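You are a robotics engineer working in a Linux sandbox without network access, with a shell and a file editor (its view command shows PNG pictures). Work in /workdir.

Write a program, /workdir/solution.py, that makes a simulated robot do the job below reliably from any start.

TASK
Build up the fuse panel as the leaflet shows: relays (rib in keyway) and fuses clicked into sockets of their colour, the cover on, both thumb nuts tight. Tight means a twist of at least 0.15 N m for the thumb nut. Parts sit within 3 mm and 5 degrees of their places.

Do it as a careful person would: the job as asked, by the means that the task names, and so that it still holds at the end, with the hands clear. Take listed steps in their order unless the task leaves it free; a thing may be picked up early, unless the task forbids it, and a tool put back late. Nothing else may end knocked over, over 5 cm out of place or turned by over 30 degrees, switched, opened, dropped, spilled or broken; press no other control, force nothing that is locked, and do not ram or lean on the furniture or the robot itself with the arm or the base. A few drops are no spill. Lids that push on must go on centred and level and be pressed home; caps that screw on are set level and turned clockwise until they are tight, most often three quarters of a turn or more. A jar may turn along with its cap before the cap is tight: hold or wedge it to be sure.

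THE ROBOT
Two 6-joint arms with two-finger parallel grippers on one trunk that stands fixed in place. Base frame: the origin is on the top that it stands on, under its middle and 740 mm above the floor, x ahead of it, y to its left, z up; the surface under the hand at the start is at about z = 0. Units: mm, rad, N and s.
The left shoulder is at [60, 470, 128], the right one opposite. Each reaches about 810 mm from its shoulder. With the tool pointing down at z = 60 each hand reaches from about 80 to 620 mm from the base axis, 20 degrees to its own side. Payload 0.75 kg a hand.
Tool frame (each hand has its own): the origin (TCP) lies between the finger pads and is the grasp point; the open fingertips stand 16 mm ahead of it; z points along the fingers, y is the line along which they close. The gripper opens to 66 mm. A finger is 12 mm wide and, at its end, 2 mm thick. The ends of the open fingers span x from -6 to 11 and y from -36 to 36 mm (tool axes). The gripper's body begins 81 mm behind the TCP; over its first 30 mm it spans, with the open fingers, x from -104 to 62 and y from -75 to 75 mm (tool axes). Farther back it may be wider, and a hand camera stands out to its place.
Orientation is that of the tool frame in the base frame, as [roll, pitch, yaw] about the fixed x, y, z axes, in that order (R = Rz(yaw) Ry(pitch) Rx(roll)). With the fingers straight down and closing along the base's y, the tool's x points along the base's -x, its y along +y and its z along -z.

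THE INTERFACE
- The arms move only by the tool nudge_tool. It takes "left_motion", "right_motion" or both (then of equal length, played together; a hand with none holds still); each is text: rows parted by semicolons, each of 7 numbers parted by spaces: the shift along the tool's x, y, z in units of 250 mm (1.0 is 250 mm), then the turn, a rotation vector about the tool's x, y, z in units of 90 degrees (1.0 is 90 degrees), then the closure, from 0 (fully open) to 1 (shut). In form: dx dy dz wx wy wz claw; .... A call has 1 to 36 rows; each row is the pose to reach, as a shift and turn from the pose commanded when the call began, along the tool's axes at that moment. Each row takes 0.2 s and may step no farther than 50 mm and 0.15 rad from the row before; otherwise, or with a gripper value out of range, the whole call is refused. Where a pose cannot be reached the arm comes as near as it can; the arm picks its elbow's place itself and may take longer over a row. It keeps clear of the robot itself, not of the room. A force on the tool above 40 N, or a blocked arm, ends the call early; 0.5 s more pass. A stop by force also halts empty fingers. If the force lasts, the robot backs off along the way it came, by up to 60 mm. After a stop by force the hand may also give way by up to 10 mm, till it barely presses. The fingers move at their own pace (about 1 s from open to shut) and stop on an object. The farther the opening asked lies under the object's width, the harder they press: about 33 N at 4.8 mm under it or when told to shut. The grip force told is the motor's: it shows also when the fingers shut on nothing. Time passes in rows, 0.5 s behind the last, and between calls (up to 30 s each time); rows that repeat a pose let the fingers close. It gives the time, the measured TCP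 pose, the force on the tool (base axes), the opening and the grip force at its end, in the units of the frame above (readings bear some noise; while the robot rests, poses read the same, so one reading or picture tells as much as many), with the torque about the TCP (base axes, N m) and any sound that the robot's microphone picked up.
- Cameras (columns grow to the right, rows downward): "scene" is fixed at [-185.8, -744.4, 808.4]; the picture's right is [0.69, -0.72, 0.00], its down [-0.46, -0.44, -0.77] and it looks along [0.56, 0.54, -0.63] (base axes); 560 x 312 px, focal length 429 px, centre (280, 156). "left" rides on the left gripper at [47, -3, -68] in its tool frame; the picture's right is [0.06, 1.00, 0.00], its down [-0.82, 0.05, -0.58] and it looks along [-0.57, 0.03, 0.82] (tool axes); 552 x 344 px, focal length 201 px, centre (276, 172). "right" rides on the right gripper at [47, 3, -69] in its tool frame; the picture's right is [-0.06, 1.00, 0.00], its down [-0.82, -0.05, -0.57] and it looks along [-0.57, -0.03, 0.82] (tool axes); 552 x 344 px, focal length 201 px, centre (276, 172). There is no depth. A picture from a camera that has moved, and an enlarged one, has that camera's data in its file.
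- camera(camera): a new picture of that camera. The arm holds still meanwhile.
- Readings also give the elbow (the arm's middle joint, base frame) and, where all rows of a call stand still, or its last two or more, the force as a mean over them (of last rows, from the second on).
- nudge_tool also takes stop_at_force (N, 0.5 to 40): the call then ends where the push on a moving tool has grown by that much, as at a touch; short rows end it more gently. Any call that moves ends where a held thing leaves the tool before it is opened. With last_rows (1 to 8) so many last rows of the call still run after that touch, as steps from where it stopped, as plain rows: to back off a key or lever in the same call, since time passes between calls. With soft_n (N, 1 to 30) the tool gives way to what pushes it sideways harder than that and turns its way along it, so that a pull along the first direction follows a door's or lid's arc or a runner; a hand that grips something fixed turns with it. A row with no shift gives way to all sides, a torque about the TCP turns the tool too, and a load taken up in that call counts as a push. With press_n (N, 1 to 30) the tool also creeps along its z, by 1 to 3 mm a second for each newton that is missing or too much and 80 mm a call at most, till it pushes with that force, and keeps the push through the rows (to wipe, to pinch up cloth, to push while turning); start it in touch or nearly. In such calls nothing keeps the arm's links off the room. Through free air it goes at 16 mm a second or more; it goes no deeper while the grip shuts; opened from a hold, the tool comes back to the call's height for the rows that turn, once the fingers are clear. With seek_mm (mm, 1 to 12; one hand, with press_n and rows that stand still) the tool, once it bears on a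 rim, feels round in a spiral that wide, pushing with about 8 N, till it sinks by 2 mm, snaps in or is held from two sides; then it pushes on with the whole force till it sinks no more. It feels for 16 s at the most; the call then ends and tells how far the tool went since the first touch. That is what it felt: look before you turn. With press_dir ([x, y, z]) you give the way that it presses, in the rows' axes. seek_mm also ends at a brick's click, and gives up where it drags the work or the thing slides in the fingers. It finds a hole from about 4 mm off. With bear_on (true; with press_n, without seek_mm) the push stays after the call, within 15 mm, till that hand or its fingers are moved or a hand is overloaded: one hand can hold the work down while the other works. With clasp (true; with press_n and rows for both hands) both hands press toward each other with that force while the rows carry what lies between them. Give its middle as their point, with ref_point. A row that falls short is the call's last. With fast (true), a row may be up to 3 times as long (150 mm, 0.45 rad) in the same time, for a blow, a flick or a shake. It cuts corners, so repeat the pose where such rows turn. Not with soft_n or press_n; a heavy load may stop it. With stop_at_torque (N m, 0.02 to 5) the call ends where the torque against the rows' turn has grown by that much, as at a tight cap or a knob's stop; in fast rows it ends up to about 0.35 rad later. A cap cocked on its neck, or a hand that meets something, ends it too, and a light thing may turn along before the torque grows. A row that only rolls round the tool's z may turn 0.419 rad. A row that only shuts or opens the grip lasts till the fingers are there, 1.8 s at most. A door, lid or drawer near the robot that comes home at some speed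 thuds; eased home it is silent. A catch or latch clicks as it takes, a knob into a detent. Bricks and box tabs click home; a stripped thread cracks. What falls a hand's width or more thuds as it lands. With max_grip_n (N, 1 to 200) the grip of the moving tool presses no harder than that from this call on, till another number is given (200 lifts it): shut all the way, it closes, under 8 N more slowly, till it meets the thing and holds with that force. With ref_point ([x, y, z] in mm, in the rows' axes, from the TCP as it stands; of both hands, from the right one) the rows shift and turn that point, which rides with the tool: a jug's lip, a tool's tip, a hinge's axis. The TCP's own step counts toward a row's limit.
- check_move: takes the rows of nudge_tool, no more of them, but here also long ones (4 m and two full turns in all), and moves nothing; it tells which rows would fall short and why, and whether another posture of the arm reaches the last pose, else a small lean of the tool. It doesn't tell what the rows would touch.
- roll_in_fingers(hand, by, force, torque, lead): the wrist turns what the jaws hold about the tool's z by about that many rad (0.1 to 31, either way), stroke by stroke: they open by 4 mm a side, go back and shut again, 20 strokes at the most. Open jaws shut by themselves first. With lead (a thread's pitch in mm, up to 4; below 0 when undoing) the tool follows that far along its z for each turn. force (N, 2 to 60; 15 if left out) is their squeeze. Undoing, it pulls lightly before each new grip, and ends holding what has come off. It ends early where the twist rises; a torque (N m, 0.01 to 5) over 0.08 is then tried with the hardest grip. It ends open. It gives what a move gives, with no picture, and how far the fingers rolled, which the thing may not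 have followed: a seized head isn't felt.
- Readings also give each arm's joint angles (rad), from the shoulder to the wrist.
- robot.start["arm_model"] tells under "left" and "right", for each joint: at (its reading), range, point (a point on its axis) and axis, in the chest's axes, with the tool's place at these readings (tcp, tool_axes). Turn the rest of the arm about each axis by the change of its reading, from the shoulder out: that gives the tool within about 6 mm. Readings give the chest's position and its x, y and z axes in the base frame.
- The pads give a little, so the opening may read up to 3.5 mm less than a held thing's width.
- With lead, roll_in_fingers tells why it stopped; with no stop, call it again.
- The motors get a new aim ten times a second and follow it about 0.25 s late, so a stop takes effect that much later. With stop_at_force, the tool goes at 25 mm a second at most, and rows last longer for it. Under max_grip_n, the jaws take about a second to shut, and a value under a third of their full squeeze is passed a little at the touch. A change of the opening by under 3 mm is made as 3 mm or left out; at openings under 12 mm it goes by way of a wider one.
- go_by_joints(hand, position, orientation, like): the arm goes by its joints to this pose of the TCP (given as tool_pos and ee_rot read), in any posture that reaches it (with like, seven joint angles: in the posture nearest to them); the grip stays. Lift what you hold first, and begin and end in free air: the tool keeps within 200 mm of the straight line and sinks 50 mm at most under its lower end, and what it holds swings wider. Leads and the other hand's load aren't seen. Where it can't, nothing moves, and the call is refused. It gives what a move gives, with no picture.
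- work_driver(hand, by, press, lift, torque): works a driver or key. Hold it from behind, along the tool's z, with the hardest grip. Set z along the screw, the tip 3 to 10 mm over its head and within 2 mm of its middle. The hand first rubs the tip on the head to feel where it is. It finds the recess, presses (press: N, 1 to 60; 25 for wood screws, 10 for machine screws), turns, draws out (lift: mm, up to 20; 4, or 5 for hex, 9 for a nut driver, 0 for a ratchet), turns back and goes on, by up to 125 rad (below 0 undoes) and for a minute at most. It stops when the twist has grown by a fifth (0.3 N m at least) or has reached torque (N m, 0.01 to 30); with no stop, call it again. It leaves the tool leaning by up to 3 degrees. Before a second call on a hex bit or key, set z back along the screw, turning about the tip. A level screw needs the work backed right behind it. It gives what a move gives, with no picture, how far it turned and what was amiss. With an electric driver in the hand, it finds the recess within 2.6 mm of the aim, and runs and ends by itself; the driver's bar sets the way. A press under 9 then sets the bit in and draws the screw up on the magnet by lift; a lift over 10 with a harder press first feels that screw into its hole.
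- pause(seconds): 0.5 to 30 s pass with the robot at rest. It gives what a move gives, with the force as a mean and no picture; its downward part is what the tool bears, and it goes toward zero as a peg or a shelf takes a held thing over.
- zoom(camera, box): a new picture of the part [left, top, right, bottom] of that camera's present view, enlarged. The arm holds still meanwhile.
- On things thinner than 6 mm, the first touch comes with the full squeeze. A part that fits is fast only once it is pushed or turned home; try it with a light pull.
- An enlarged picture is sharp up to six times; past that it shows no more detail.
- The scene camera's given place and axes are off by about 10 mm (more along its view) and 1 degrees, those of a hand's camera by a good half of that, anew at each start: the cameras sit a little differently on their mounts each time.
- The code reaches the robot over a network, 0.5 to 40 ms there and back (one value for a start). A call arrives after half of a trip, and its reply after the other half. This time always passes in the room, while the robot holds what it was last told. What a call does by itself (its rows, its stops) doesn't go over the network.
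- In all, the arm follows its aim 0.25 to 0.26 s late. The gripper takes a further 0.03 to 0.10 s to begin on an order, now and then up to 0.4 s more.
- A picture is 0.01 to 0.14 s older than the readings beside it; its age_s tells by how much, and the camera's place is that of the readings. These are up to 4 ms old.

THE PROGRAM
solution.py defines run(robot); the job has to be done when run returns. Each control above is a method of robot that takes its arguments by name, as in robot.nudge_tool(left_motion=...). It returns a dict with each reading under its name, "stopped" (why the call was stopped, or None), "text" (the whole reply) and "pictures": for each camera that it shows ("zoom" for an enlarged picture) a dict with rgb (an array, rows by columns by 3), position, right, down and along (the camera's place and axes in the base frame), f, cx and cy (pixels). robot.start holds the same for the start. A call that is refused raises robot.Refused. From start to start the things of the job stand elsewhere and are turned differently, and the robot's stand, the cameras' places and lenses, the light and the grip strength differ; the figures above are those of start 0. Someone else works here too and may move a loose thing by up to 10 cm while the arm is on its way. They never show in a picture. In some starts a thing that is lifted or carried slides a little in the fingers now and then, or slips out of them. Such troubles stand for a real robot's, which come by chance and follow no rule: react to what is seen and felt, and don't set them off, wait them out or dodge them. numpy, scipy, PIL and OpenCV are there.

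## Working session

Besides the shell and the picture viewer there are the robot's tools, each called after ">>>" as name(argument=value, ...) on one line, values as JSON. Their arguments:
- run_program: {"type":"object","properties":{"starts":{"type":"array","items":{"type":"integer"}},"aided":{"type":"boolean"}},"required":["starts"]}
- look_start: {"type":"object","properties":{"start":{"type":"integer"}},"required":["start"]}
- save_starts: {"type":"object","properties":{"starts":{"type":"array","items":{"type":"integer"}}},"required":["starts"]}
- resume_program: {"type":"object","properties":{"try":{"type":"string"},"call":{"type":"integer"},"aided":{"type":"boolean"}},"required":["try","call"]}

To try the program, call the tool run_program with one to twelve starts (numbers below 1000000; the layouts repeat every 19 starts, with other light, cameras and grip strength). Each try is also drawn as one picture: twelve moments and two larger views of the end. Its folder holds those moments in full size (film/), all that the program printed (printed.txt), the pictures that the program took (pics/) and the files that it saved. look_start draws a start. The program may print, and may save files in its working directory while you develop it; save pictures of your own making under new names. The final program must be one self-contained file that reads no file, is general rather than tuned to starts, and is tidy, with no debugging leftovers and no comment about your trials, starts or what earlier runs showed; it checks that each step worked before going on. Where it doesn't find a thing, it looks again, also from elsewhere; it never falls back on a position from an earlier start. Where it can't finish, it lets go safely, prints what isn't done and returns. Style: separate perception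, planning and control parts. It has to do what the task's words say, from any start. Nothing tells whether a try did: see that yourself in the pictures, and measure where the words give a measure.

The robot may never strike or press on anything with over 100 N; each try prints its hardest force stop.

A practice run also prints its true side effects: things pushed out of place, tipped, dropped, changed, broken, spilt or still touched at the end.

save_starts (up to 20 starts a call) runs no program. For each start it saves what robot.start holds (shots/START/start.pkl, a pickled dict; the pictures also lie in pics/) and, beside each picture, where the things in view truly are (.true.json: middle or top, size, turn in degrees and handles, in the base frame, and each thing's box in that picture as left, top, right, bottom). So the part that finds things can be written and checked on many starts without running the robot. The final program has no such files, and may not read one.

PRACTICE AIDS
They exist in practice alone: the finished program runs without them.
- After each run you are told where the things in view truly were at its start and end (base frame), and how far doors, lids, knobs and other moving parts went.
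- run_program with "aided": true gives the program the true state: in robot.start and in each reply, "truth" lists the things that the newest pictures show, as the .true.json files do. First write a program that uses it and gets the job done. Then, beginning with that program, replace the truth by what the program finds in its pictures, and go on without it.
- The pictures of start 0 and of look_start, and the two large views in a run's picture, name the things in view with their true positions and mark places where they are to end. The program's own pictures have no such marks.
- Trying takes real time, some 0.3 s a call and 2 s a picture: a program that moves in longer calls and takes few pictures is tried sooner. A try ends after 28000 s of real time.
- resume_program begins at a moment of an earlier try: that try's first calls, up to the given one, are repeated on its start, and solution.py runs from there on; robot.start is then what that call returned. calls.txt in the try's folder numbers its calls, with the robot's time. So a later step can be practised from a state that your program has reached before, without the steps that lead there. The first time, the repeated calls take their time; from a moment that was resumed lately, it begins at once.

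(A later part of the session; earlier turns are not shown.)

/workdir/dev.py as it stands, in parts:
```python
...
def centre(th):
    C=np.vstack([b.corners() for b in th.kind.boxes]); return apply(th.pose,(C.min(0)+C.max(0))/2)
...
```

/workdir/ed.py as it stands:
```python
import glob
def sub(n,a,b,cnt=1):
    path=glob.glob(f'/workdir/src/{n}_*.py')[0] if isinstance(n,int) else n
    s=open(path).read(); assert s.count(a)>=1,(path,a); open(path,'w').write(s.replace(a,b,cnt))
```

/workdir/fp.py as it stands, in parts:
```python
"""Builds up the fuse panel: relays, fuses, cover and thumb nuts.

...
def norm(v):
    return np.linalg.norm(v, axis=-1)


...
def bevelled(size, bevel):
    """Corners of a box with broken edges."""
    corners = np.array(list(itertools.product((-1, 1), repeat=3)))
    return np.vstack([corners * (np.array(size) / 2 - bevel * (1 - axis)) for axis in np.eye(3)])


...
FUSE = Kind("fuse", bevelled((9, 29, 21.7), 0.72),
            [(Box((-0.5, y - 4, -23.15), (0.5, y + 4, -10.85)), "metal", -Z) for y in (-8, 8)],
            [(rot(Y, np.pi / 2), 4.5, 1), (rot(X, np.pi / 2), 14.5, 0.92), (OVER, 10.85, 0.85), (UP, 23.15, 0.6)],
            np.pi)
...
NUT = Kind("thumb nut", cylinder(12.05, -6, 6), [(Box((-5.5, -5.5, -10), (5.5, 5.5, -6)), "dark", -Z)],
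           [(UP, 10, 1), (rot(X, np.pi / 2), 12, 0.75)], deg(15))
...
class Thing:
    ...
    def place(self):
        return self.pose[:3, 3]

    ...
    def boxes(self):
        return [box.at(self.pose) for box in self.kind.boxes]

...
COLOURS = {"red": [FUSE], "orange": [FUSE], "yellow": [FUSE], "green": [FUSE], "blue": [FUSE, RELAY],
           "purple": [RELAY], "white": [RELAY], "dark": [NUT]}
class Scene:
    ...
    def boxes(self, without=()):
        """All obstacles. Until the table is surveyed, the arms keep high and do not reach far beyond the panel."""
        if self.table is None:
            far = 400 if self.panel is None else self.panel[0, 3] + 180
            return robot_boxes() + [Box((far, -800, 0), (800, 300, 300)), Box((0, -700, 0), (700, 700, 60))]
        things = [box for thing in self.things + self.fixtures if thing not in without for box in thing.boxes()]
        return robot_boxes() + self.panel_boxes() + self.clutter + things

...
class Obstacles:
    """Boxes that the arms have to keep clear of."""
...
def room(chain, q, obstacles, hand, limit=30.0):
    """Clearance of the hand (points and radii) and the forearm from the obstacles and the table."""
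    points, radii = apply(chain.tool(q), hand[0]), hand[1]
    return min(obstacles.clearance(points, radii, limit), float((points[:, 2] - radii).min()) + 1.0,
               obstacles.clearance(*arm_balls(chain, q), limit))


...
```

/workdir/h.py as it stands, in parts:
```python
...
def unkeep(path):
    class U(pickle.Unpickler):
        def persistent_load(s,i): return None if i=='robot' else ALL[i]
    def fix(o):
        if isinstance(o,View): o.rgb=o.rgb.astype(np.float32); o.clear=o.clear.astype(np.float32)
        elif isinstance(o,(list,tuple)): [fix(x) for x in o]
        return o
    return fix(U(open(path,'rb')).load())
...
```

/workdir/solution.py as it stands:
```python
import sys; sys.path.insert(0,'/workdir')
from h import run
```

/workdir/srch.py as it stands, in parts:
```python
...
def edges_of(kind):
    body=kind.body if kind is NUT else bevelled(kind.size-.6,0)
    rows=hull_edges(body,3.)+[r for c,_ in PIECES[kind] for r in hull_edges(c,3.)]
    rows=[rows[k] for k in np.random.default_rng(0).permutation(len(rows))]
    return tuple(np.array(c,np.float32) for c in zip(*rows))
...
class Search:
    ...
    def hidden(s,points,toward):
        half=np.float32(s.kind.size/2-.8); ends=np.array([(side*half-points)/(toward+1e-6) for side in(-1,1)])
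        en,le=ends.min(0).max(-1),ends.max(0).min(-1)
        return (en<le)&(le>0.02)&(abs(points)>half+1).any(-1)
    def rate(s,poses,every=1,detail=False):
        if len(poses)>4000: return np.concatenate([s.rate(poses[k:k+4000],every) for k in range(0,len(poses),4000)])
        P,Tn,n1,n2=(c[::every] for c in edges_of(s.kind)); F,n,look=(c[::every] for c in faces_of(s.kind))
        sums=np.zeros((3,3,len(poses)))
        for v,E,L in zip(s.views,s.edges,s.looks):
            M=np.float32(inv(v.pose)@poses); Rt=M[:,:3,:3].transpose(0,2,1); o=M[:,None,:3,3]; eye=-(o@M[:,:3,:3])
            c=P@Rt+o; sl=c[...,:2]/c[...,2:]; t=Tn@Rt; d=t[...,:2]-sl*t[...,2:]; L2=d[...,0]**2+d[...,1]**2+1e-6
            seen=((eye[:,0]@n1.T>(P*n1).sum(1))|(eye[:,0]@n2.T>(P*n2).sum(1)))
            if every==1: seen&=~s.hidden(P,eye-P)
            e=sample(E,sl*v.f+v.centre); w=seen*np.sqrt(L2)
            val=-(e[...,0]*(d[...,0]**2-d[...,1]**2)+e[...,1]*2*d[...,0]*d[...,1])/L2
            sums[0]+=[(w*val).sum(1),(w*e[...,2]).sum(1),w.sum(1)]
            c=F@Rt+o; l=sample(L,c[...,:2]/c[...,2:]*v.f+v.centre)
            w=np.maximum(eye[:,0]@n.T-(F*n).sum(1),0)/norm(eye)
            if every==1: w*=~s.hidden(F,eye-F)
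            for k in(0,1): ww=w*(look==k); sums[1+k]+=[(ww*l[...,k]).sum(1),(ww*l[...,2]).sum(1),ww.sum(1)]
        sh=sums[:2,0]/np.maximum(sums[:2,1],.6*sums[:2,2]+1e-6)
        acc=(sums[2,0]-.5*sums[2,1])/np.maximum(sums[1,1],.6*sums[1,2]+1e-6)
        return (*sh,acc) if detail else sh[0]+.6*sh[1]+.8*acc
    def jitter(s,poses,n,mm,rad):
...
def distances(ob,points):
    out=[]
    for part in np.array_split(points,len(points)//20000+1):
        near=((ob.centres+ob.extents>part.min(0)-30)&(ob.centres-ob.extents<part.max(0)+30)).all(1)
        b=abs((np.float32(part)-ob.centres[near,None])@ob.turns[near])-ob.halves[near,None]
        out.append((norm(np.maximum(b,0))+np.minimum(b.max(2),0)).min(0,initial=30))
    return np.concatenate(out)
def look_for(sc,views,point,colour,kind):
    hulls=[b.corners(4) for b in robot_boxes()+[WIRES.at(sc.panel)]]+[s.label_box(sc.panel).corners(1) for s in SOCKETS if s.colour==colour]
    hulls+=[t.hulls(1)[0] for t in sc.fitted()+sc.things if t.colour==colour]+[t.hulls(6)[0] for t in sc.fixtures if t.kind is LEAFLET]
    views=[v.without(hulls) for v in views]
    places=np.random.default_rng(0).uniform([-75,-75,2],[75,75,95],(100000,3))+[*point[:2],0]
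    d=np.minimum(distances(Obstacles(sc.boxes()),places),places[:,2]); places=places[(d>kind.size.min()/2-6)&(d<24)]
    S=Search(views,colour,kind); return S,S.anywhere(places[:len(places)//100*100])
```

View /workdir/tmp/g.png

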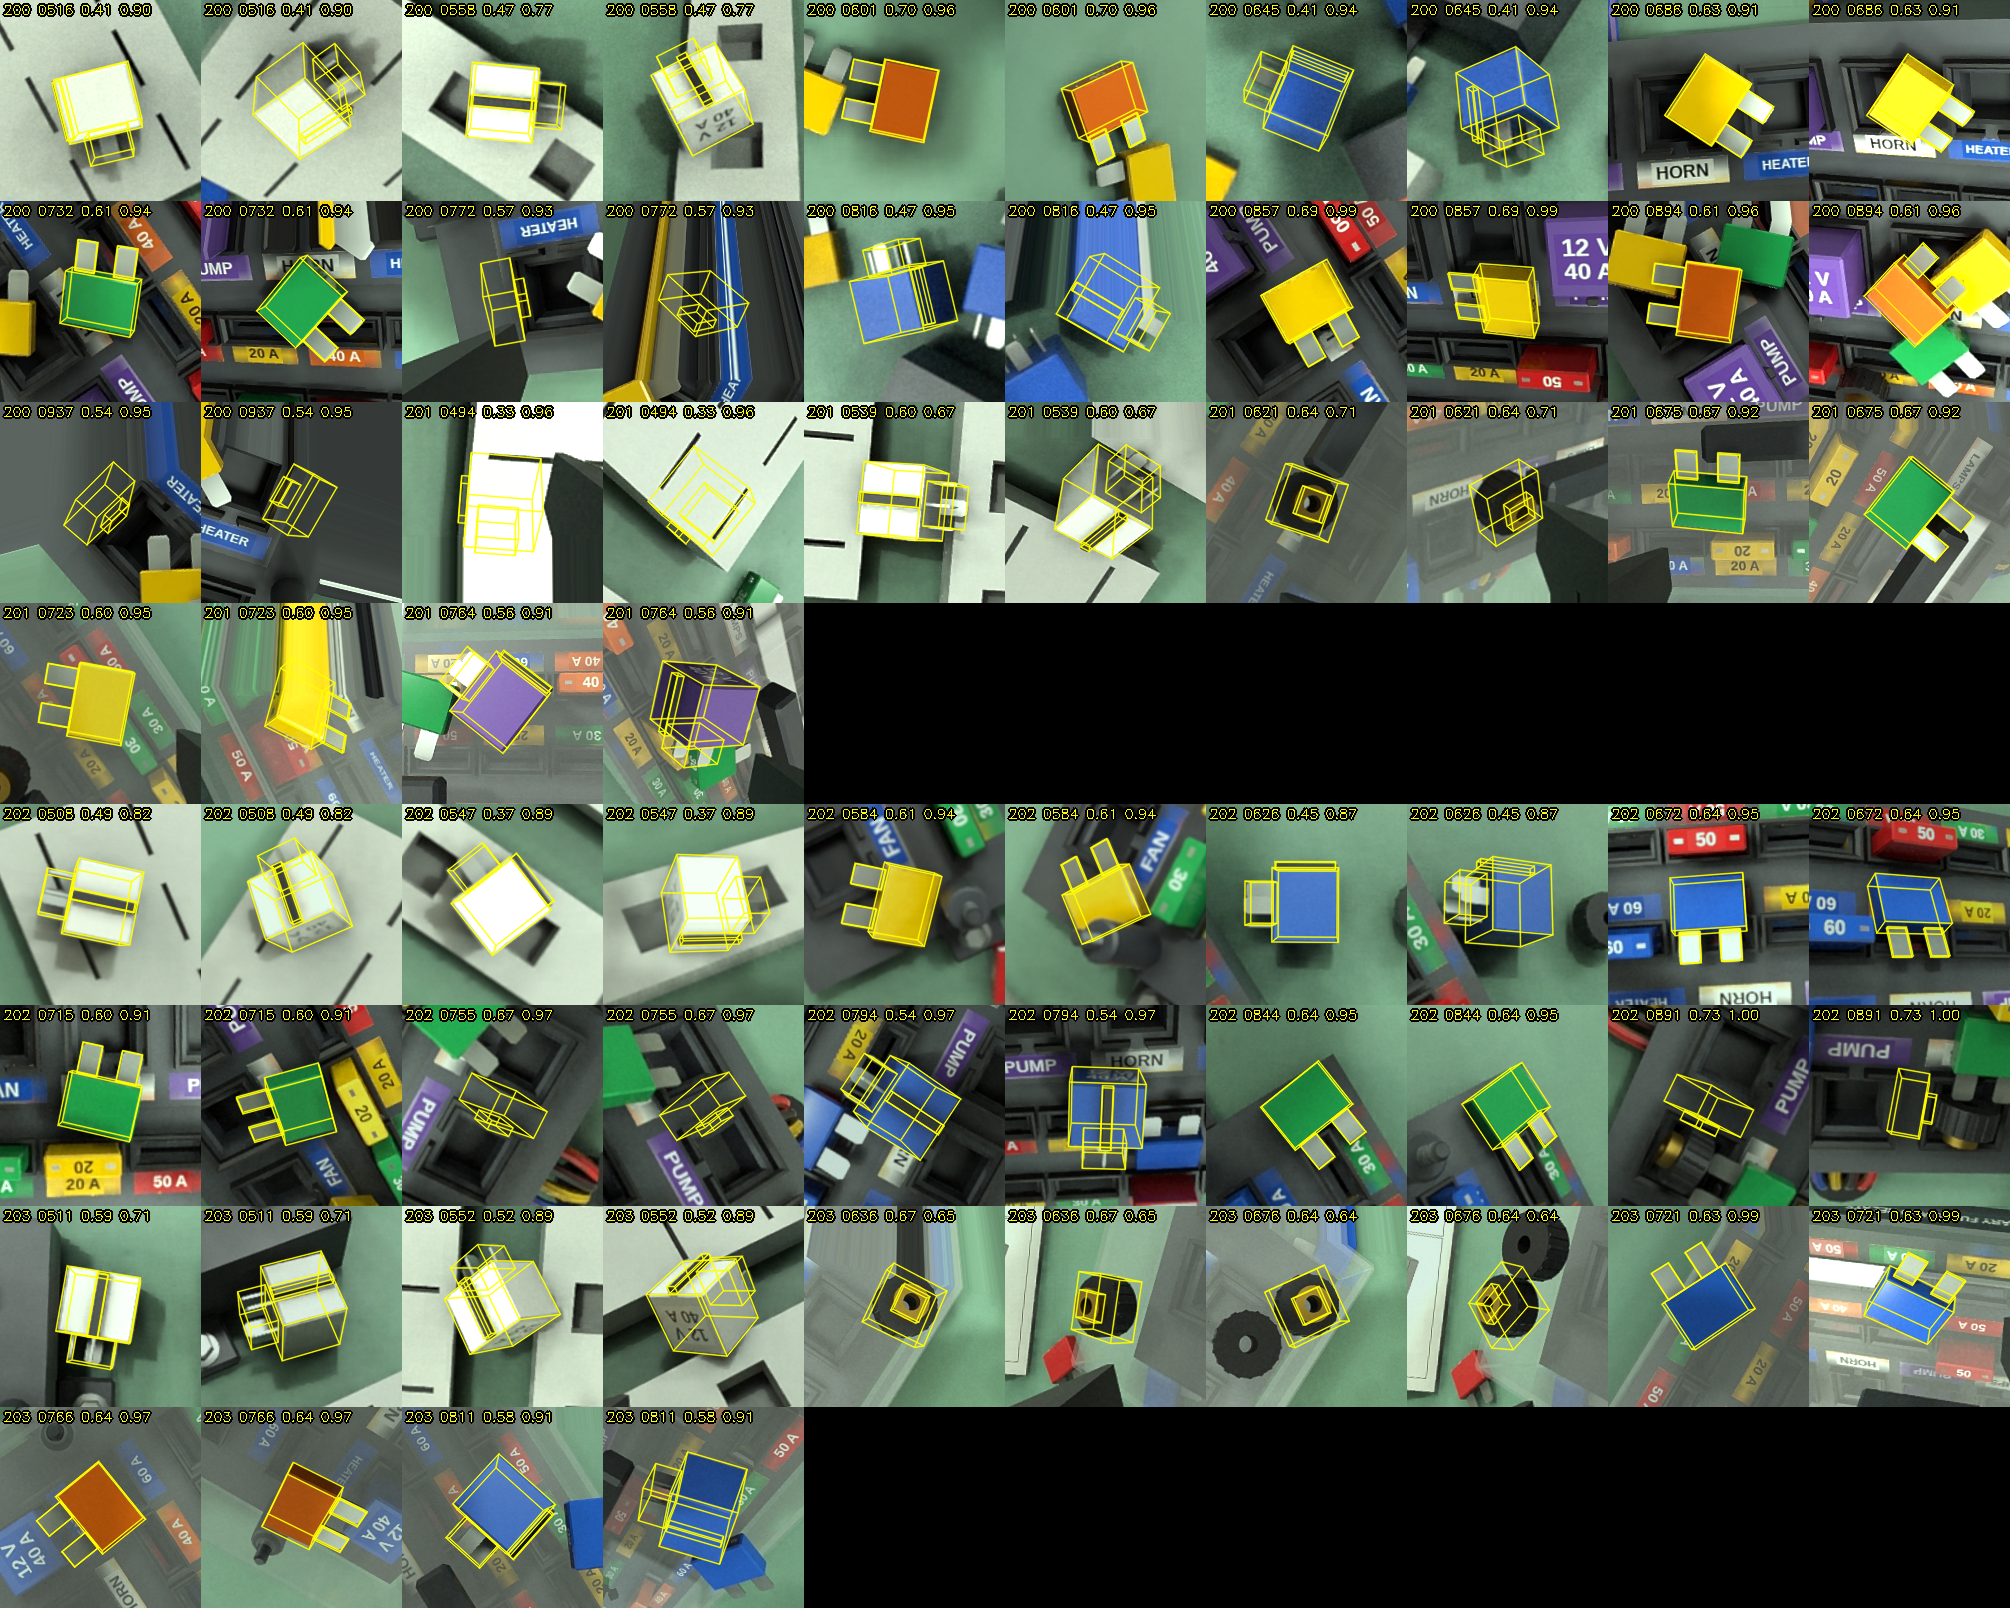

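```bash
cd /workdir; PYTHONPATH=. python3 - <<'E'
from ed import sub
f='srch.py'
sub(f,"return (en<le)&(le>0.02)&(abs(points)>half+1).any(-1)","return (en<le)&(le>0.02)&(abs(points)>half+.6).any(-1)")
sub(f,"half=np.float32(s.kind.size/2-.8);","half=np.float32(s.kind.size/2-.8);")
sub(f,"return (*sh,acc) if detail else sh[0]+.6*sh[1]+.8*acc","sunk=np.maximum(s.kind.size.min()/2-s.room(poses[:,:3,3]),0)\n        return (*sh,acc,sunk) if detail else sh[0]+.8*np.minimum(sh[1],.75)+.8*acc-.02*sunk")
sub(f,"    d=np.minimum(distances(Obstacles(sc.boxes()),places),places[:,2]);","    ob=Obstacles(sc.boxes()); rm=lambda p:np.minimum(distances(ob,p),p[:,2]); d=rm(places);")
sub(f,"S=Search(views,colour,kind); return","S=Search(views,colour,kind); S.room=rm; return")
sub(f,"body=kind.body if kind is NUT else bevelled(kind.size-.6,0)","body=kind.body if kind is NUT else bevelled(kind.size-.6,0)")
E
cat > t44.py <<'E'
from srch import *
for f in sorted(glob.glob('runs/049_start*/odd*.pkl'))[int(sys.argv[1])::2]:
    views,sc,point,(c0,k0,p),truth=unkeep(f); out=[]
    for colour,kinds in COLOURS.items():
        for kind in kinds:
            if kind is NUT and not sc.places[17].filled: continue
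            if (colour not in('white','blue','dark',c0)) and int(f[-5])%3: continue
            S,pose=look_for(sc,views,point,colour,kind)
            if pose is None: continue
            th=Thing(kind,colour,pose); d=np.ravel(S.rate(pose[None],1,True))
            e=min((norm(np.array(t['centre'])-centre(th)) for t in truth if colour in t['name'] and (kind is FUSE)==('fuse' in t['name'])),default=99)
            print('TRUE ' if e<11 else 'ghost',f[14:-4],colour,kind.name,*d.round(2),th.place.round(),'up',pose[2,:3],flush=True)
E
(OMP_NUM_THREADS=1 timeout 560 python3 t44.py 0 > tmp/o1 & OMP_NUM_THREADS=1 timeout 560 python3 t44.py 1 > tmp/o2; wait); cat tmp/o1 tmp/o2 | sed 's/thumb nut/nut/' | sort -k1,1 -k4,4 -k5,5n | awk '$1=="TRUE" && $4!="fuse" || $1=="ghost" && $5>0.2 || $1=="TRUE" && $5<0.55'
```

```text
TRUE  200/odd0816 blue fuse 0.49 0.84 0.0 0.12 [228.  82.   4.] up [-1.   -0.04 -0.01]
TRUE  202/odd0547 white relay 0.42 0.89 0.06 1.03 [291. 318.  32.] up [0.04 1.   0.04]
TRUE  202/odd0672 blue relay 0.43 0.79 0.01 0.0 [ 158. -135.   15.] up [-0.    1.    0.02]
TRUE  200/odd0516 white relay 0.46 0.89 0.05 0.0 [203. 166.  34.] up [0.01 1.   0.02]
TRUE  200/odd0558 white relay 0.51 0.77 0.13 0.0 [244. 288.  35.] up [ 1.   -0.04  0.04]
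TRUE  202/odd0508 white relay 0.51 0.8 0.14 0.87 [343. 187.  33.] up [1.   0.   0.02]
TRUE  202/odd0626 blue relay 0.51 0.86 0.02 0.0 [ 158. -135.   14.] up [ 0.01  1.   -0.  ]
TRUE  200/odd0816 blue relay 0.52 0.95 -0.01 0.0 [142.  52.  17.] up [-0.97  0.24 -0.  ]
TRUE  200/odd0816 white relay 0.52 0.93 0.1 0.0 [203. 166.  34.] up [-0.04  1.   -0.02]
TRUE  200/odd0645 blue relay 0.55 0.94 -0.0 0.0 [150.  57.  17.] up [-0.97 -0.24  0.04]
TRUE  201/odd0494 white relay 0.55 0.63 0.11 0.0 [340. 284.  17.] up [ 0.89 -0.01 -0.46]
TRUE  202/odd0794 blue relay 0.57 0.96 0.1 0.08 [275. -83.  51.] up [ 0.97  0.03 -0.25]
TRUE  202/odd0891 blue relay 0.57 0.97 0.08 0.22 [275. -83.  51.] up [ 0.97 -0.01 -0.24]
TRUE  203/odd0552 white relay 0.57 0.87 0.1 0.0 [278. 286.  25.] up [ 0.77 -0.51  0.39]
TRUE  201/odd0764 purple relay 0.59 0.91 0.07 0.0 [239.   7.  83.] up [0.01 1.   0.01]
TRUE  203/odd0511 white relay 0.6 0.7 0.12 0.0 [232. 104.  13.] up [1.   0.02 0.01]
TRUE  201/odd0539 white relay 0.61 0.68 0.11 0.0 [340. 284.  17.] up [ 0.88 -0.01 -0.48]
TRUE  203/odd0811 blue relay 0.64 0.91 0.06 0.0 [238. -87.  83.] up [-0.02 -1.    0.  ]
ghost 200/odd0645 blue fuse 0.31 0.99 0.0 0.0 [150.  61.  25.] up [ 0.97  0.26 -0.01]
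ghost 202/odd0626 blue fuse 0.31 0.97 0.0 0.0 [ 151. -130.   16.] up [0.07 0.03 1.  ]
ghost 200/odd0732 green fuse 0.61 0.92 0.0 0.43 [ 232. -141.   43.] up [ 0.98 -0.12 -0.14]
ghost 203/odd0766 dark nut 0.27 0.75 -0.01 0.0 [ 296. -106.   84.] up [-0.7  -0.14  0.7 ]
ghost 203/odd0811 dark nut 0.31 0.69 -0.09 0.08 [292. -55.  73.] up [ 0.9   0.39 -0.17]
ghost 201/odd0723 dark nut 0.35 0.76 0.12 0.3 [274. -91.  73.] up [-0.61  0.45 -0.65]
ghost 203/odd0721 dark nut 0.39 0.69 -0.02 0.0 [254. -75.  79.] up [0.65 0.08 0.75]
ghost 201/odd0764 dark nut 0.45 0.53 -0.03 1.06 [286.  80.  72.] up [-0.03 -0.92 -0.38]
ghost 203/odd0676 dark nut 0.64 0.67 0.12 0.0 [339.  56.  74.] up [ 0.05 -0.02 -1.  ]
ghost 201/odd0621 dark nut 0.65 0.7 0.1 0.03 [281. -90.  73.] up [ 0.01  0.   -1.  ]
ghost 201/odd0675 dark nut 0.65 0.64 0.08 0.0 [281. -91.  74.] up [-0.05  0.03 -1.  ]
ghost 203/odd0636 dark nut 0.66 0.66 0.13 0.0 [339.  55.  74.] up [ 0.   -0.01 -1.  ]
ghost 200/odd0686 white relay 0.21 0.47 0.09 0.27 [ 188. -204.   51.] up [-0.12  0.99  0.07]
ghost 203/odd0721 blue relay 0.21 0.66 -0.01 0.04 [208. -54.  80.] up [-0.41  0.91  0.02]
ghost 201/odd0764 white relay 0.22 0.76 -0.03 0.0 [303.  -8.  86.] up [-0.62 -0.76 -0.21]
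ghost 202/odd0715 white relay 0.23 0.44 0.08 0.08 [277. -59.  51.] up [ 0.93 -0.31 -0.22]
ghost 203/odd0676 white relay 0.26 0.82 -0.01 0.0 [306. 101.  76.] up [-0.01  0.65  0.76]
ghost 202/odd0755 white relay 0.28 0.32 0.14 0.89 [215. -65.  50.] up [-0.15 -0.97  0.17]
ghost 201/odd0675 white relay 0.31 0.69 0.01 0.0 [319. -13.  81.] up [-0.15 -0.77  0.61]
ghost 202/odd0626 white relay 0.36 0.07 -0.0 0.0 [ 159. -135.   14.] up [-0.03 -0.13  0.99]
```

```bash
cd /workdir && ls && wc -l src/*.py fp.py solution.py srch.py && df -h . | tail -1 && ls runs | tail -20
```

```text
__pycache__
around.py
build.py
cfg.py
conv.py
dev.py
devlog.py
dsheet.py
ed.py
ends.py
ends2.py
ev.py
exp1.py
exp2.py
exp3.py
exp4.py
exp5.py
exp6.py
explib.py
fp.py
fuzz.py
fz.sh
grid.py
h.py
hf.py
hooks.py
kin.py
lastpics.py
odd.py
old
pics
pv.py
rect.py
runs
sh.py
shots
solution.py
src
srch.py
start0
stress.py
strip.py
t1.py
t10.py
t11.py
t12.py
t13.py
t14.py
t15.py
t16.py
t17.py
t18.py
t19.py
t2.py
t20.py
t21.py
t22.py
t23.py
t24.py
t25.py
t26.py
t27.py
t28.py
t29.py
t3.py
t30.py
t31.py
t32.py
t33.py
t34.py
t35.py
t36.py
t37.py
t38.py
t39.py
t4.py
t40.py
t41.py
t42.py
t43.py
t44.py
t5.py
t6.py
t6b.py
t7.py
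t8.py
t9.py
tmp
vis0.py
x1.py
x2.py
   123 src/1_geometry.py
   229 src/2_shapes.py
   368 src/3_control.py
   724 src/4_perception.py
   127 src/5_scene.py
   168 src/6_planning.py
   278 src/7_moves.py
   472 src/8_job.py
  2489 fp.py
     2 solution.py
   111 srch.py
  5091 total
/dev/vda        252G   39G   43G  48% /
044_start115
044_start116
045_start117
045_start118
045_start119
045_start120
045_start121
045_start128
045_start129
047_start121
048_start190
048_start191
048_start192
048_start193
048_start194
048_start195
049_start200
049_start201
049_start202
049_start203
```

```bash
cd /workdir && cp old/fp_ctx10a.py solution.py && cat src/1_geometry.py src/2_shapes.py
```

```text
"""Builds up the fuse panel: relays, fuses, cover and thumb nuts.

The file's parts are geometry, the shapes of the things, control of one arm, perception,
planning, and the job that ties them together. Units: mm, rad, N.
"""
import collections
import contextlib
import copy
import functools
import itertools

import cv2
import numpy as np
from scipy.optimize import least_squares
from scipy.spatial import ConvexHull
from scipy.spatial.transform import Rotation


# ======================================================================================
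# Geometry and kinematics
# ======================================================================================

X, Y, Z = np.eye(3)
DOWN = np.diag([-1.0, 1.0, -1.0])
deg = np.radians


def rot(axis, angle):
    return cv2.Rodrigues(np.asarray(axis, float) * angle)[0]


def frame(R=None, p=None):
    T = np.eye(4)
    if R is not None:
        T[:3, :3] = R
    if p is not None:
        T[:3, 3] = p
    return T


def inv(T):
    return frame(T[:3, :3].T, -T[:3, :3].T @ T[:3, 3])


def apply(T, points):
    return np.asarray(points) @ T[:3, :3].T + T[:3, 3]


def shifted(T, by):
    return frame(T[:3, :3], T[:3, 3] + by)


def twist(v):
    """Pose from a shift and a rotation vector."""
    return frame(rot(v[3:], 1.0), v[:3])


def rotvec(R):
    return Rotation.from_matrix(R).as_rotvec()


def untwist(T):
    return np.r_[T[:3, 3], rotvec(T[:3, :3])]


def between(A, B, share):
    turn = rotvec(A[:3, :3].T @ B[:3, :3])
    return frame(A[:3, :3] @ rot(turn, share), A[:3, 3] + share * (B[:3, 3] - A[:3, 3]))


def norm(v):
    return np.linalg.norm(v, axis=-1)


def gap(A, B):
    """Distance and angle between two poses."""
    cosine = (np.trace(A[:3, :3].T @ B[:3, :3]) - 1) / 2
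    return norm(A[:3, 3] - B[:3, 3]), np.arccos(np.clip(cosine, -1, 1))


class Chain:
    """Kinematics of one arm: waist, shoulder, elbow, forearm roll, wrist pitch, wrist roll."""

    UPPER, BEND, FORE, HAND = 305.9, 0.196, 300.0, 199.75
    LOW = np.array([-2.9, -1.7, 0.36, -2.9, 0.2, -2.93])
    HIGH = np.array([2.9, 1.17, 2.65, 2.9, 2.1, 2.93])

    def __init__(self, shoulder):
        self.shoulder = np.array(shoulder, float)

    def links(self, q):
        """A point on each joint's axis, the axes, and the tool's pose."""
        waist = rot(Z, q[0])
        elbow = self.shoulder + waist @ rot(Y, q[1] + self.BEND)[:, 2] * self.UPPER
        fore = waist @ rot(Y, q[1] + q[2])
        wrist = elbow + fore[:, 2] * self.FORE
        rolled = fore @ rot(Z, q[3])
        R = rolled @ rot(Y, q[4]) @ rot(Z, q[5])
        points = np.array([self.shoulder, self.shoulder, elbow, wrist, wrist, wrist])
        axes = np.array([Z, waist[:, 1], waist[:, 1], fore[:, 2], rolled[:, 1], R[:, 2]])
        return points, axes, frame(R, wrist + R[:, 2] * self.HAND)

    def tool(self, q):
        return self.links(q)[2]

    def jacobian(self, q):
        points, axes, T = self.links(q)
        return np.c_[np.cross(axes, T[:3, 3] - points), axes].T

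    def joints(self, T):
        """The elbow-up solution; a pose out of reach gives a stretched arm."""
        w = T[:3, 3] - T[:3, 2] * self.HAND - self.shoulder
        a, b = self.UPPER, self.FORE
        elbow = np.arccos(np.clip((w @ w - a * a - b * b) / (2 * a * b), -1, 1))
        upper = np.arctan2(np.hypot(w[0], w[1]), w[2]) - np.arctan2(b * np.sin(elbow), a + b * np.cos(elbow))
        waist = np.arctan2(w[1], w[0])
        M = (rot(Z, waist) @ rot(Y, upper + elbow)).T @ T[:3, :3]
        return np.array([waist, upper - self.BEND, elbow + self.BEND, np.arctan2(M[1, 2], M[0, 2]),
                         np.arccos(np.clip(M[2, 2], -1, 1)), np.arctan2(M[2, 1], -M[2, 0])])

    def slack(self, q):
        """How far the nearest joint is from the end of its usable range."""
        return min((q - self.LOW).min(), (self.HIGH - q).min())


# ======================================================================================
# Shapes of the things
# ======================================================================================

# The panel's frame lies in the middle of its top face, x toward the relays, y to the left.
PANEL_HEIGHT = 34.0
STUDS = np.array([[0.3, -124.0, 0.0], [0.3, 124.0, 0.0]])
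POST_HEIGHT, PLATE_HEIGHT, STUD_HEIGHT = 31.5, 33.5, 43.7

# Rows in the leaflet's order: kind, x of the sockets, x of the labels, pitch, label size, colours.
ROWS = (
    ("relay", 41.3, 16.83, 44.4, (11.22, 38.3), ("blue", "white", "purple", "white", "blue")),
    ("fuse", -10.4, -23.84, 37.0, (10.3, 31.5), ("blue", "orange", "yellow", "red", "yellow", "green")),
    ("fuse", -48.5, -61.96, 37.0, (10.3, 31.5), ("green", "red", "green", "yellow", "blue", "orange")),
)

# Shares of red, green and blue of the table top and of grey things in a balanced picture.
TABLE_SHARES, GREY_SHARES = np.float32([0.29, 0.395, 0.315]), np.float32([0.33, 0.35, 0.32])
# Hue (degrees), the saturation from which a pixel counts, and the tolerance of the hue (degrees).
HUES = {"blue": (-107, 0.11, 20), "purple": (-66, 0.07, 20), "yellow": (81, 0.13, 15), "orange": (53, 0.14, 13),
        "red": (29, 0.16, 13), "green": (171, 0.15, 25)}


class Box:
    def __init__(self, low, high, pose=np.eye(4)):
        low, high = np.array(low, float), np.array(high, float)
        self.pose = pose @ frame(p=(low + high) / 2)
        self.half = (high - low) / 2

    def at(self, pose):
        return Box(-self.half, self.half, pose @ self.pose)

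    def corners(self, grown=0.0):
        return apply(self.pose, np.array(list(itertools.product((-1, 1), repeat=3))) * (self.half + grown))

    def beside(self, point):
        """How far a point lies outside the box, seen from above; negative within."""
        return (abs(apply(inv(self.pose), point)) - self.half)[:2].max()

    def skin(self, step):
        """Points all over the surface."""
        axes = [np.linspace(-h, h, int(np.ceil(2 * h / step)) + 1) for h in self.half]
        points = np.stack(np.meshgrid(*axes), -1).reshape(-1, 3)
        return apply(self.pose, points[(abs(points) >= self.half - 1e-6).any(1)])


def bevelled(size, bevel):
    """Corners of a box with broken edges."""
    corners = np.array(list(itertools.product((-1, 1), repeat=3)))
    return np.vstack([corners * (np.array(size) / 2 - bevel * (1 - axis)) for axis in np.eye(3)])


def cylinder(radius, low, high):
    turn = np.arange(24) * np.pi / 12
    return np.array([[radius * np.cos(a), radius * np.sin(a), z] for z in (low, high) for a in turn])


class Kind:
    """The shape of a kind of thing: a convex body around its frame's origin, and trimmings on it.

    trimmings are (box, look, outward direction); rests are (turn, height, odds) for each way it can lie;
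    the thing looks the same again after a turn of `period` about its own z. boxes enclose all of it,
    and `visible` are the corners of all that shows.
    """

    def __init__(self, name, body, trimmings, rests, period, boxes=None):
        self.name, self.body, self.trimmings, self.rests, self.period = name, body, trimmings, rests, period
        self.size = np.ptp(body, axis=0)
        self.boxes = boxes or [Box(body.min(0), body.max(0))] + [box for box, _, _ in trimmings]
        self.visible = np.vstack([body] + [box.corners() for box, _, _ in trimmings])
        self.radius = norm(self.visible).max()


RACK_HEIGHT = 21.0
UP, OVER = np.eye(3), rot(X, np.pi)

# A part's z points away from its blades; a relay's x points to its rib.
FUSE = Kind("fuse", bevelled((9, 29, 21.7), 0.72),
            [(Box((-0.5, y - 4, -23.15), (0.5, y + 4, -10.85)), "metal", -Z) for y in (-8, 8)],
            [(rot(Y, np.pi / 2), 4.5, 1), (rot(X, np.pi / 2), 14.5, 0.92), (OVER, 10.85, 0.85), (UP, 23.15, 0.6)],
            np.pi)
RELAY = Kind("relay", bevelled((28, 28, 25), 1.0),
             [(Box((-8, -8.5, -23.5), (9, 8.5, -12.5)), "metal", -Z), (Box((14, -2, -12.5), (17, 2, 11.5)), "dark", X)],
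             [(rot(X, np.pi / 2), 14, 1), (rot(X, -np.pi / 2), 14, 1), (rot(Y, -np.pi / 2), 14, 0.92),
              (rot(Y, np.pi / 2), 16, 0.92), (OVER, 12.5, 0.92), (UP, 23.5, 0.92)], 2 * np.pi)
# A thumb nut's frame lies in its knurled head; its hub is below.
NUT = Kind("thumb nut", cylinder(12.05, -6, 6), [(Box((-5.5, -5.5, -10), (5.5, 5.5, -6)), "dark", -Z)],
           [(UP, 10, 1), (rot(X, np.pi / 2), 12, 0.75)], deg(15))

# The cover is clear: its frame lies in its dark handle, y along it.
COVER = Kind("cover", bevelled((14, 60, 20), 1.68), [], [(UP, 47, 1)], np.pi,
             [Box((-7, -30, -10), (7, 30, 10)), Box((-79, -140, -47), (79, 140, -10))])

# Things that only stand in the way. The leaflet is a tent.
RACKS = [Kind("rack", bevelled((*size, RACK_HEIGHT), 0), [], [(UP, RACK_HEIGHT / 2, 1)], np.pi)
         for size in ((168, 120), (260, 48))]
LEAFLET = Kind("leaflet", np.array([[x, y, z] for x, z in ((-95, 0), (95, 0), (0, 282)) for y in (-210, 210)]),
               [], [(UP, 0, 1)], np.pi,
               [Box((0, -210, 0), (60, 210, 298), frame(rot(Z, turn) @ rot(Y, 0.325), rot(Z, turn) @ [-95, 0, 0]))
                for turn in (0, np.pi)])


class Thing:
    def __init__(self, kind, colour, pose, score=0.0):
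        self.kind, self.colour, self.pose, self.score = kind, colour, pose, score
        self.checked = False

    @property
    def place(self):
        return self.pose[:3, 3]

    @property
    def top(self):
        return apply(self.pose, self.kind.body)[:, 2].max()

    @property
    def rest_height(self):
        """How high its middle is when it lies on the table as it is turned now."""
        return -min((box.corners() @ self.pose[2, :3]).min() for box in self.kind.boxes)

    def boxes(self):
        return [box.at(self.pose) for box in self.kind.boxes]

    def hulls(self, grown=0.0):
        """The corners of convex solids that together cover what the thing hides."""
        if self.kind is LEAFLET:
            return [apply(self.pose, LEAFLET.body + grown * np.sign(LEAFLET.body))]
        return [box.corners(grown) for box in self.boxes()]

    def __str__(self):
        return f"{self.colour} {self.kind.name}"


class Place:
    """Where a thing belongs on the panel: the middle of its body, and the turns in which it may sit there.

    The fingers let go of it `started` above that.
    """

    def __init__(self, name, kind, colour, middle, turns, started=0.0):
        self.name, self.kind, self.colour, self.middle, self.turns, self.started = name, kind, colour, middle, turns, started
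        self.filled = self.fast = False

    def suits(self, thing):
        return thing.kind is self.kind and thing.colour == self.colour

    def seats(self, panel):
        return [panel @ frame(rot(Z, turn), self.middle) for turn in self.turns]

    def __str__(self):
        return self.name


class Socket(Place):
    def __init__(self, row, index):
        name, x, label_x, pitch, label_size, colours = ROWS[row]
        y = (index - (len(colours) - 1) / 2) * pitch
        kind, height, turns = (RELAY, 13.0, [np.pi]) if name == "relay" else (FUSE, 10.65, [np.pi, 0])
        super().__init__(f"{colours[index]} {name} in row {row + 1}, place {index + 1} from the right",
                         kind, colours[index], np.array([x, y, height]), turns, 6.0)
        self.label, self.label_half = np.array([label_x, y, 0.0]), np.array(label_size) / 2
        self.presses = 0

    def label_box(self, panel):
        return Box((*-self.label_half, 0), (*self.label_half, 0), panel @ frame(p=self.label))


def leaflet_steps():
    """The places to be filled, grouped by the leaflet's steps."""
    rows = [[Socket(row, index) for index in range(len(ROWS[row][-1]))] for row in range(len(ROWS))]
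    above = (PLATE_HEIGHT + 10) * Z
    cover = Place("cover", COVER, "dark", STUDS.mean(0) + above, [0, np.pi])
    nuts = [Place(f"{side} thumb nut", NUT, "dark", stud + above, deg(np.arange(0, 360, 15)), STUD_HEIGHT - PLATE_HEIGHT)
            for side, stud in zip(("right", "left"), STUDS)]
    return rows + [[cover], nuts]


SOCKETS = [socket for row in leaflet_steps()[:len(ROWS)] for socket in row]


# The middle between the fingertips, in the tool's frame.
TIP = np.array([3.1, 0.0, 16.0])


def rocked(tool, way):
    """A tool pose tilted toward one finger or the other (way 1 or -1), about the blades of an upright part in it."""
    pivot = apply(tool, TIP) - 12 * Z
    return frame(rot(np.cross(Z, tool[:3, 1]), way * deg(14)), pivot) @ shifted(tool, -pivot)


def finger_sections(width):
    """Corners of one finger's cross-sections, from the tip back, in the tool's frame."""
    sections = []
    for back in (0, 3, 6, 10, 14, 19, 25, 32, 40, 50, 60, 71, 84, 97):
        low, high = max(-2.5 - 0.42 * back, -29), min(8.5 + 0.21 * back, 29)
        inner, outer = width / 2 + 0.1 * back, width / 2 + min(2.2 + 0.42 * back, 38)
        sections.append([[x, y, 16 - back] for x in (low, (low + high) / 2, high) for y in (inner, outer)])
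    return np.array(sections)


HAND_BODY = (Box((-22, -75, -110), (22, 75, -81)), Box((35, -12, -105), (65, 12, -80)),
             Box((-110, -22, -150), (-55, 22, -98)), Box((-55, -38, -200), (35, 38, -110)))
HAND_SKIN = np.vstack([box.skin(16) for box in HAND_BODY])


@functools.lru_cache(maxsize=256)
def hand_points(width, load=()):
    """Points on the gripper and on the boxes it carries, each with the room it should keep from other things."""
    finger = finger_sections(width).reshape(-1, 3)
    points = np.vstack([finger, finger * [1, -1, 1], HAND_SKIN] + [box.skin(20) for box in load])
    return points, np.clip((16 - points[:, 2]) * 0.04, 0, 4)


WIRES = Box((74, -17, -PANEL_HEIGHT), (116, 17, -4))
PANEL_BOXES = [Box((-74, -135, -PANEL_HEIGHT), (74, 135, 4.5)), WIRES]
PANEL_BOXES += [Box((-8, -8, 0), (8, 8, POST_HEIGHT), frame(p=stud)) for stud in STUDS]
PANEL_BOXES += [Box((-3.5, -3.5, 0), (3.5, 3.5, STUD_HEIGHT), frame(p=stud)) for stud in STUDS]
PANEL_BOXES += [Box((-13, -12, -PANEL_HEIGHT), (13, 12, 12 - PANEL_HEIGHT), frame(p=[0, y, 0])) for y in (-146, 146)]


def robot_boxes():
    """The camera mast at the origin and the arms' bases."""
    boxes = [Box((-28, -28, 0), (28, 28, 700), frame(rot(Y, deg(-20)), [0, 0, 60]))]
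    for x, y, radius, height in ((0, 0, 51, 75), *((60, y, *size) for y in (-470, 470) for size in ((108, 25), (72, 160)))):
        slab = Box((-radius, -0.42 * radius, 0), (radius, 0.42 * radius, height))
        boxes += [slab.at(frame(rot(Z, turn), [x, y, 0])) for turn in deg([0, 45, 90, 135])]
    return boxes
```

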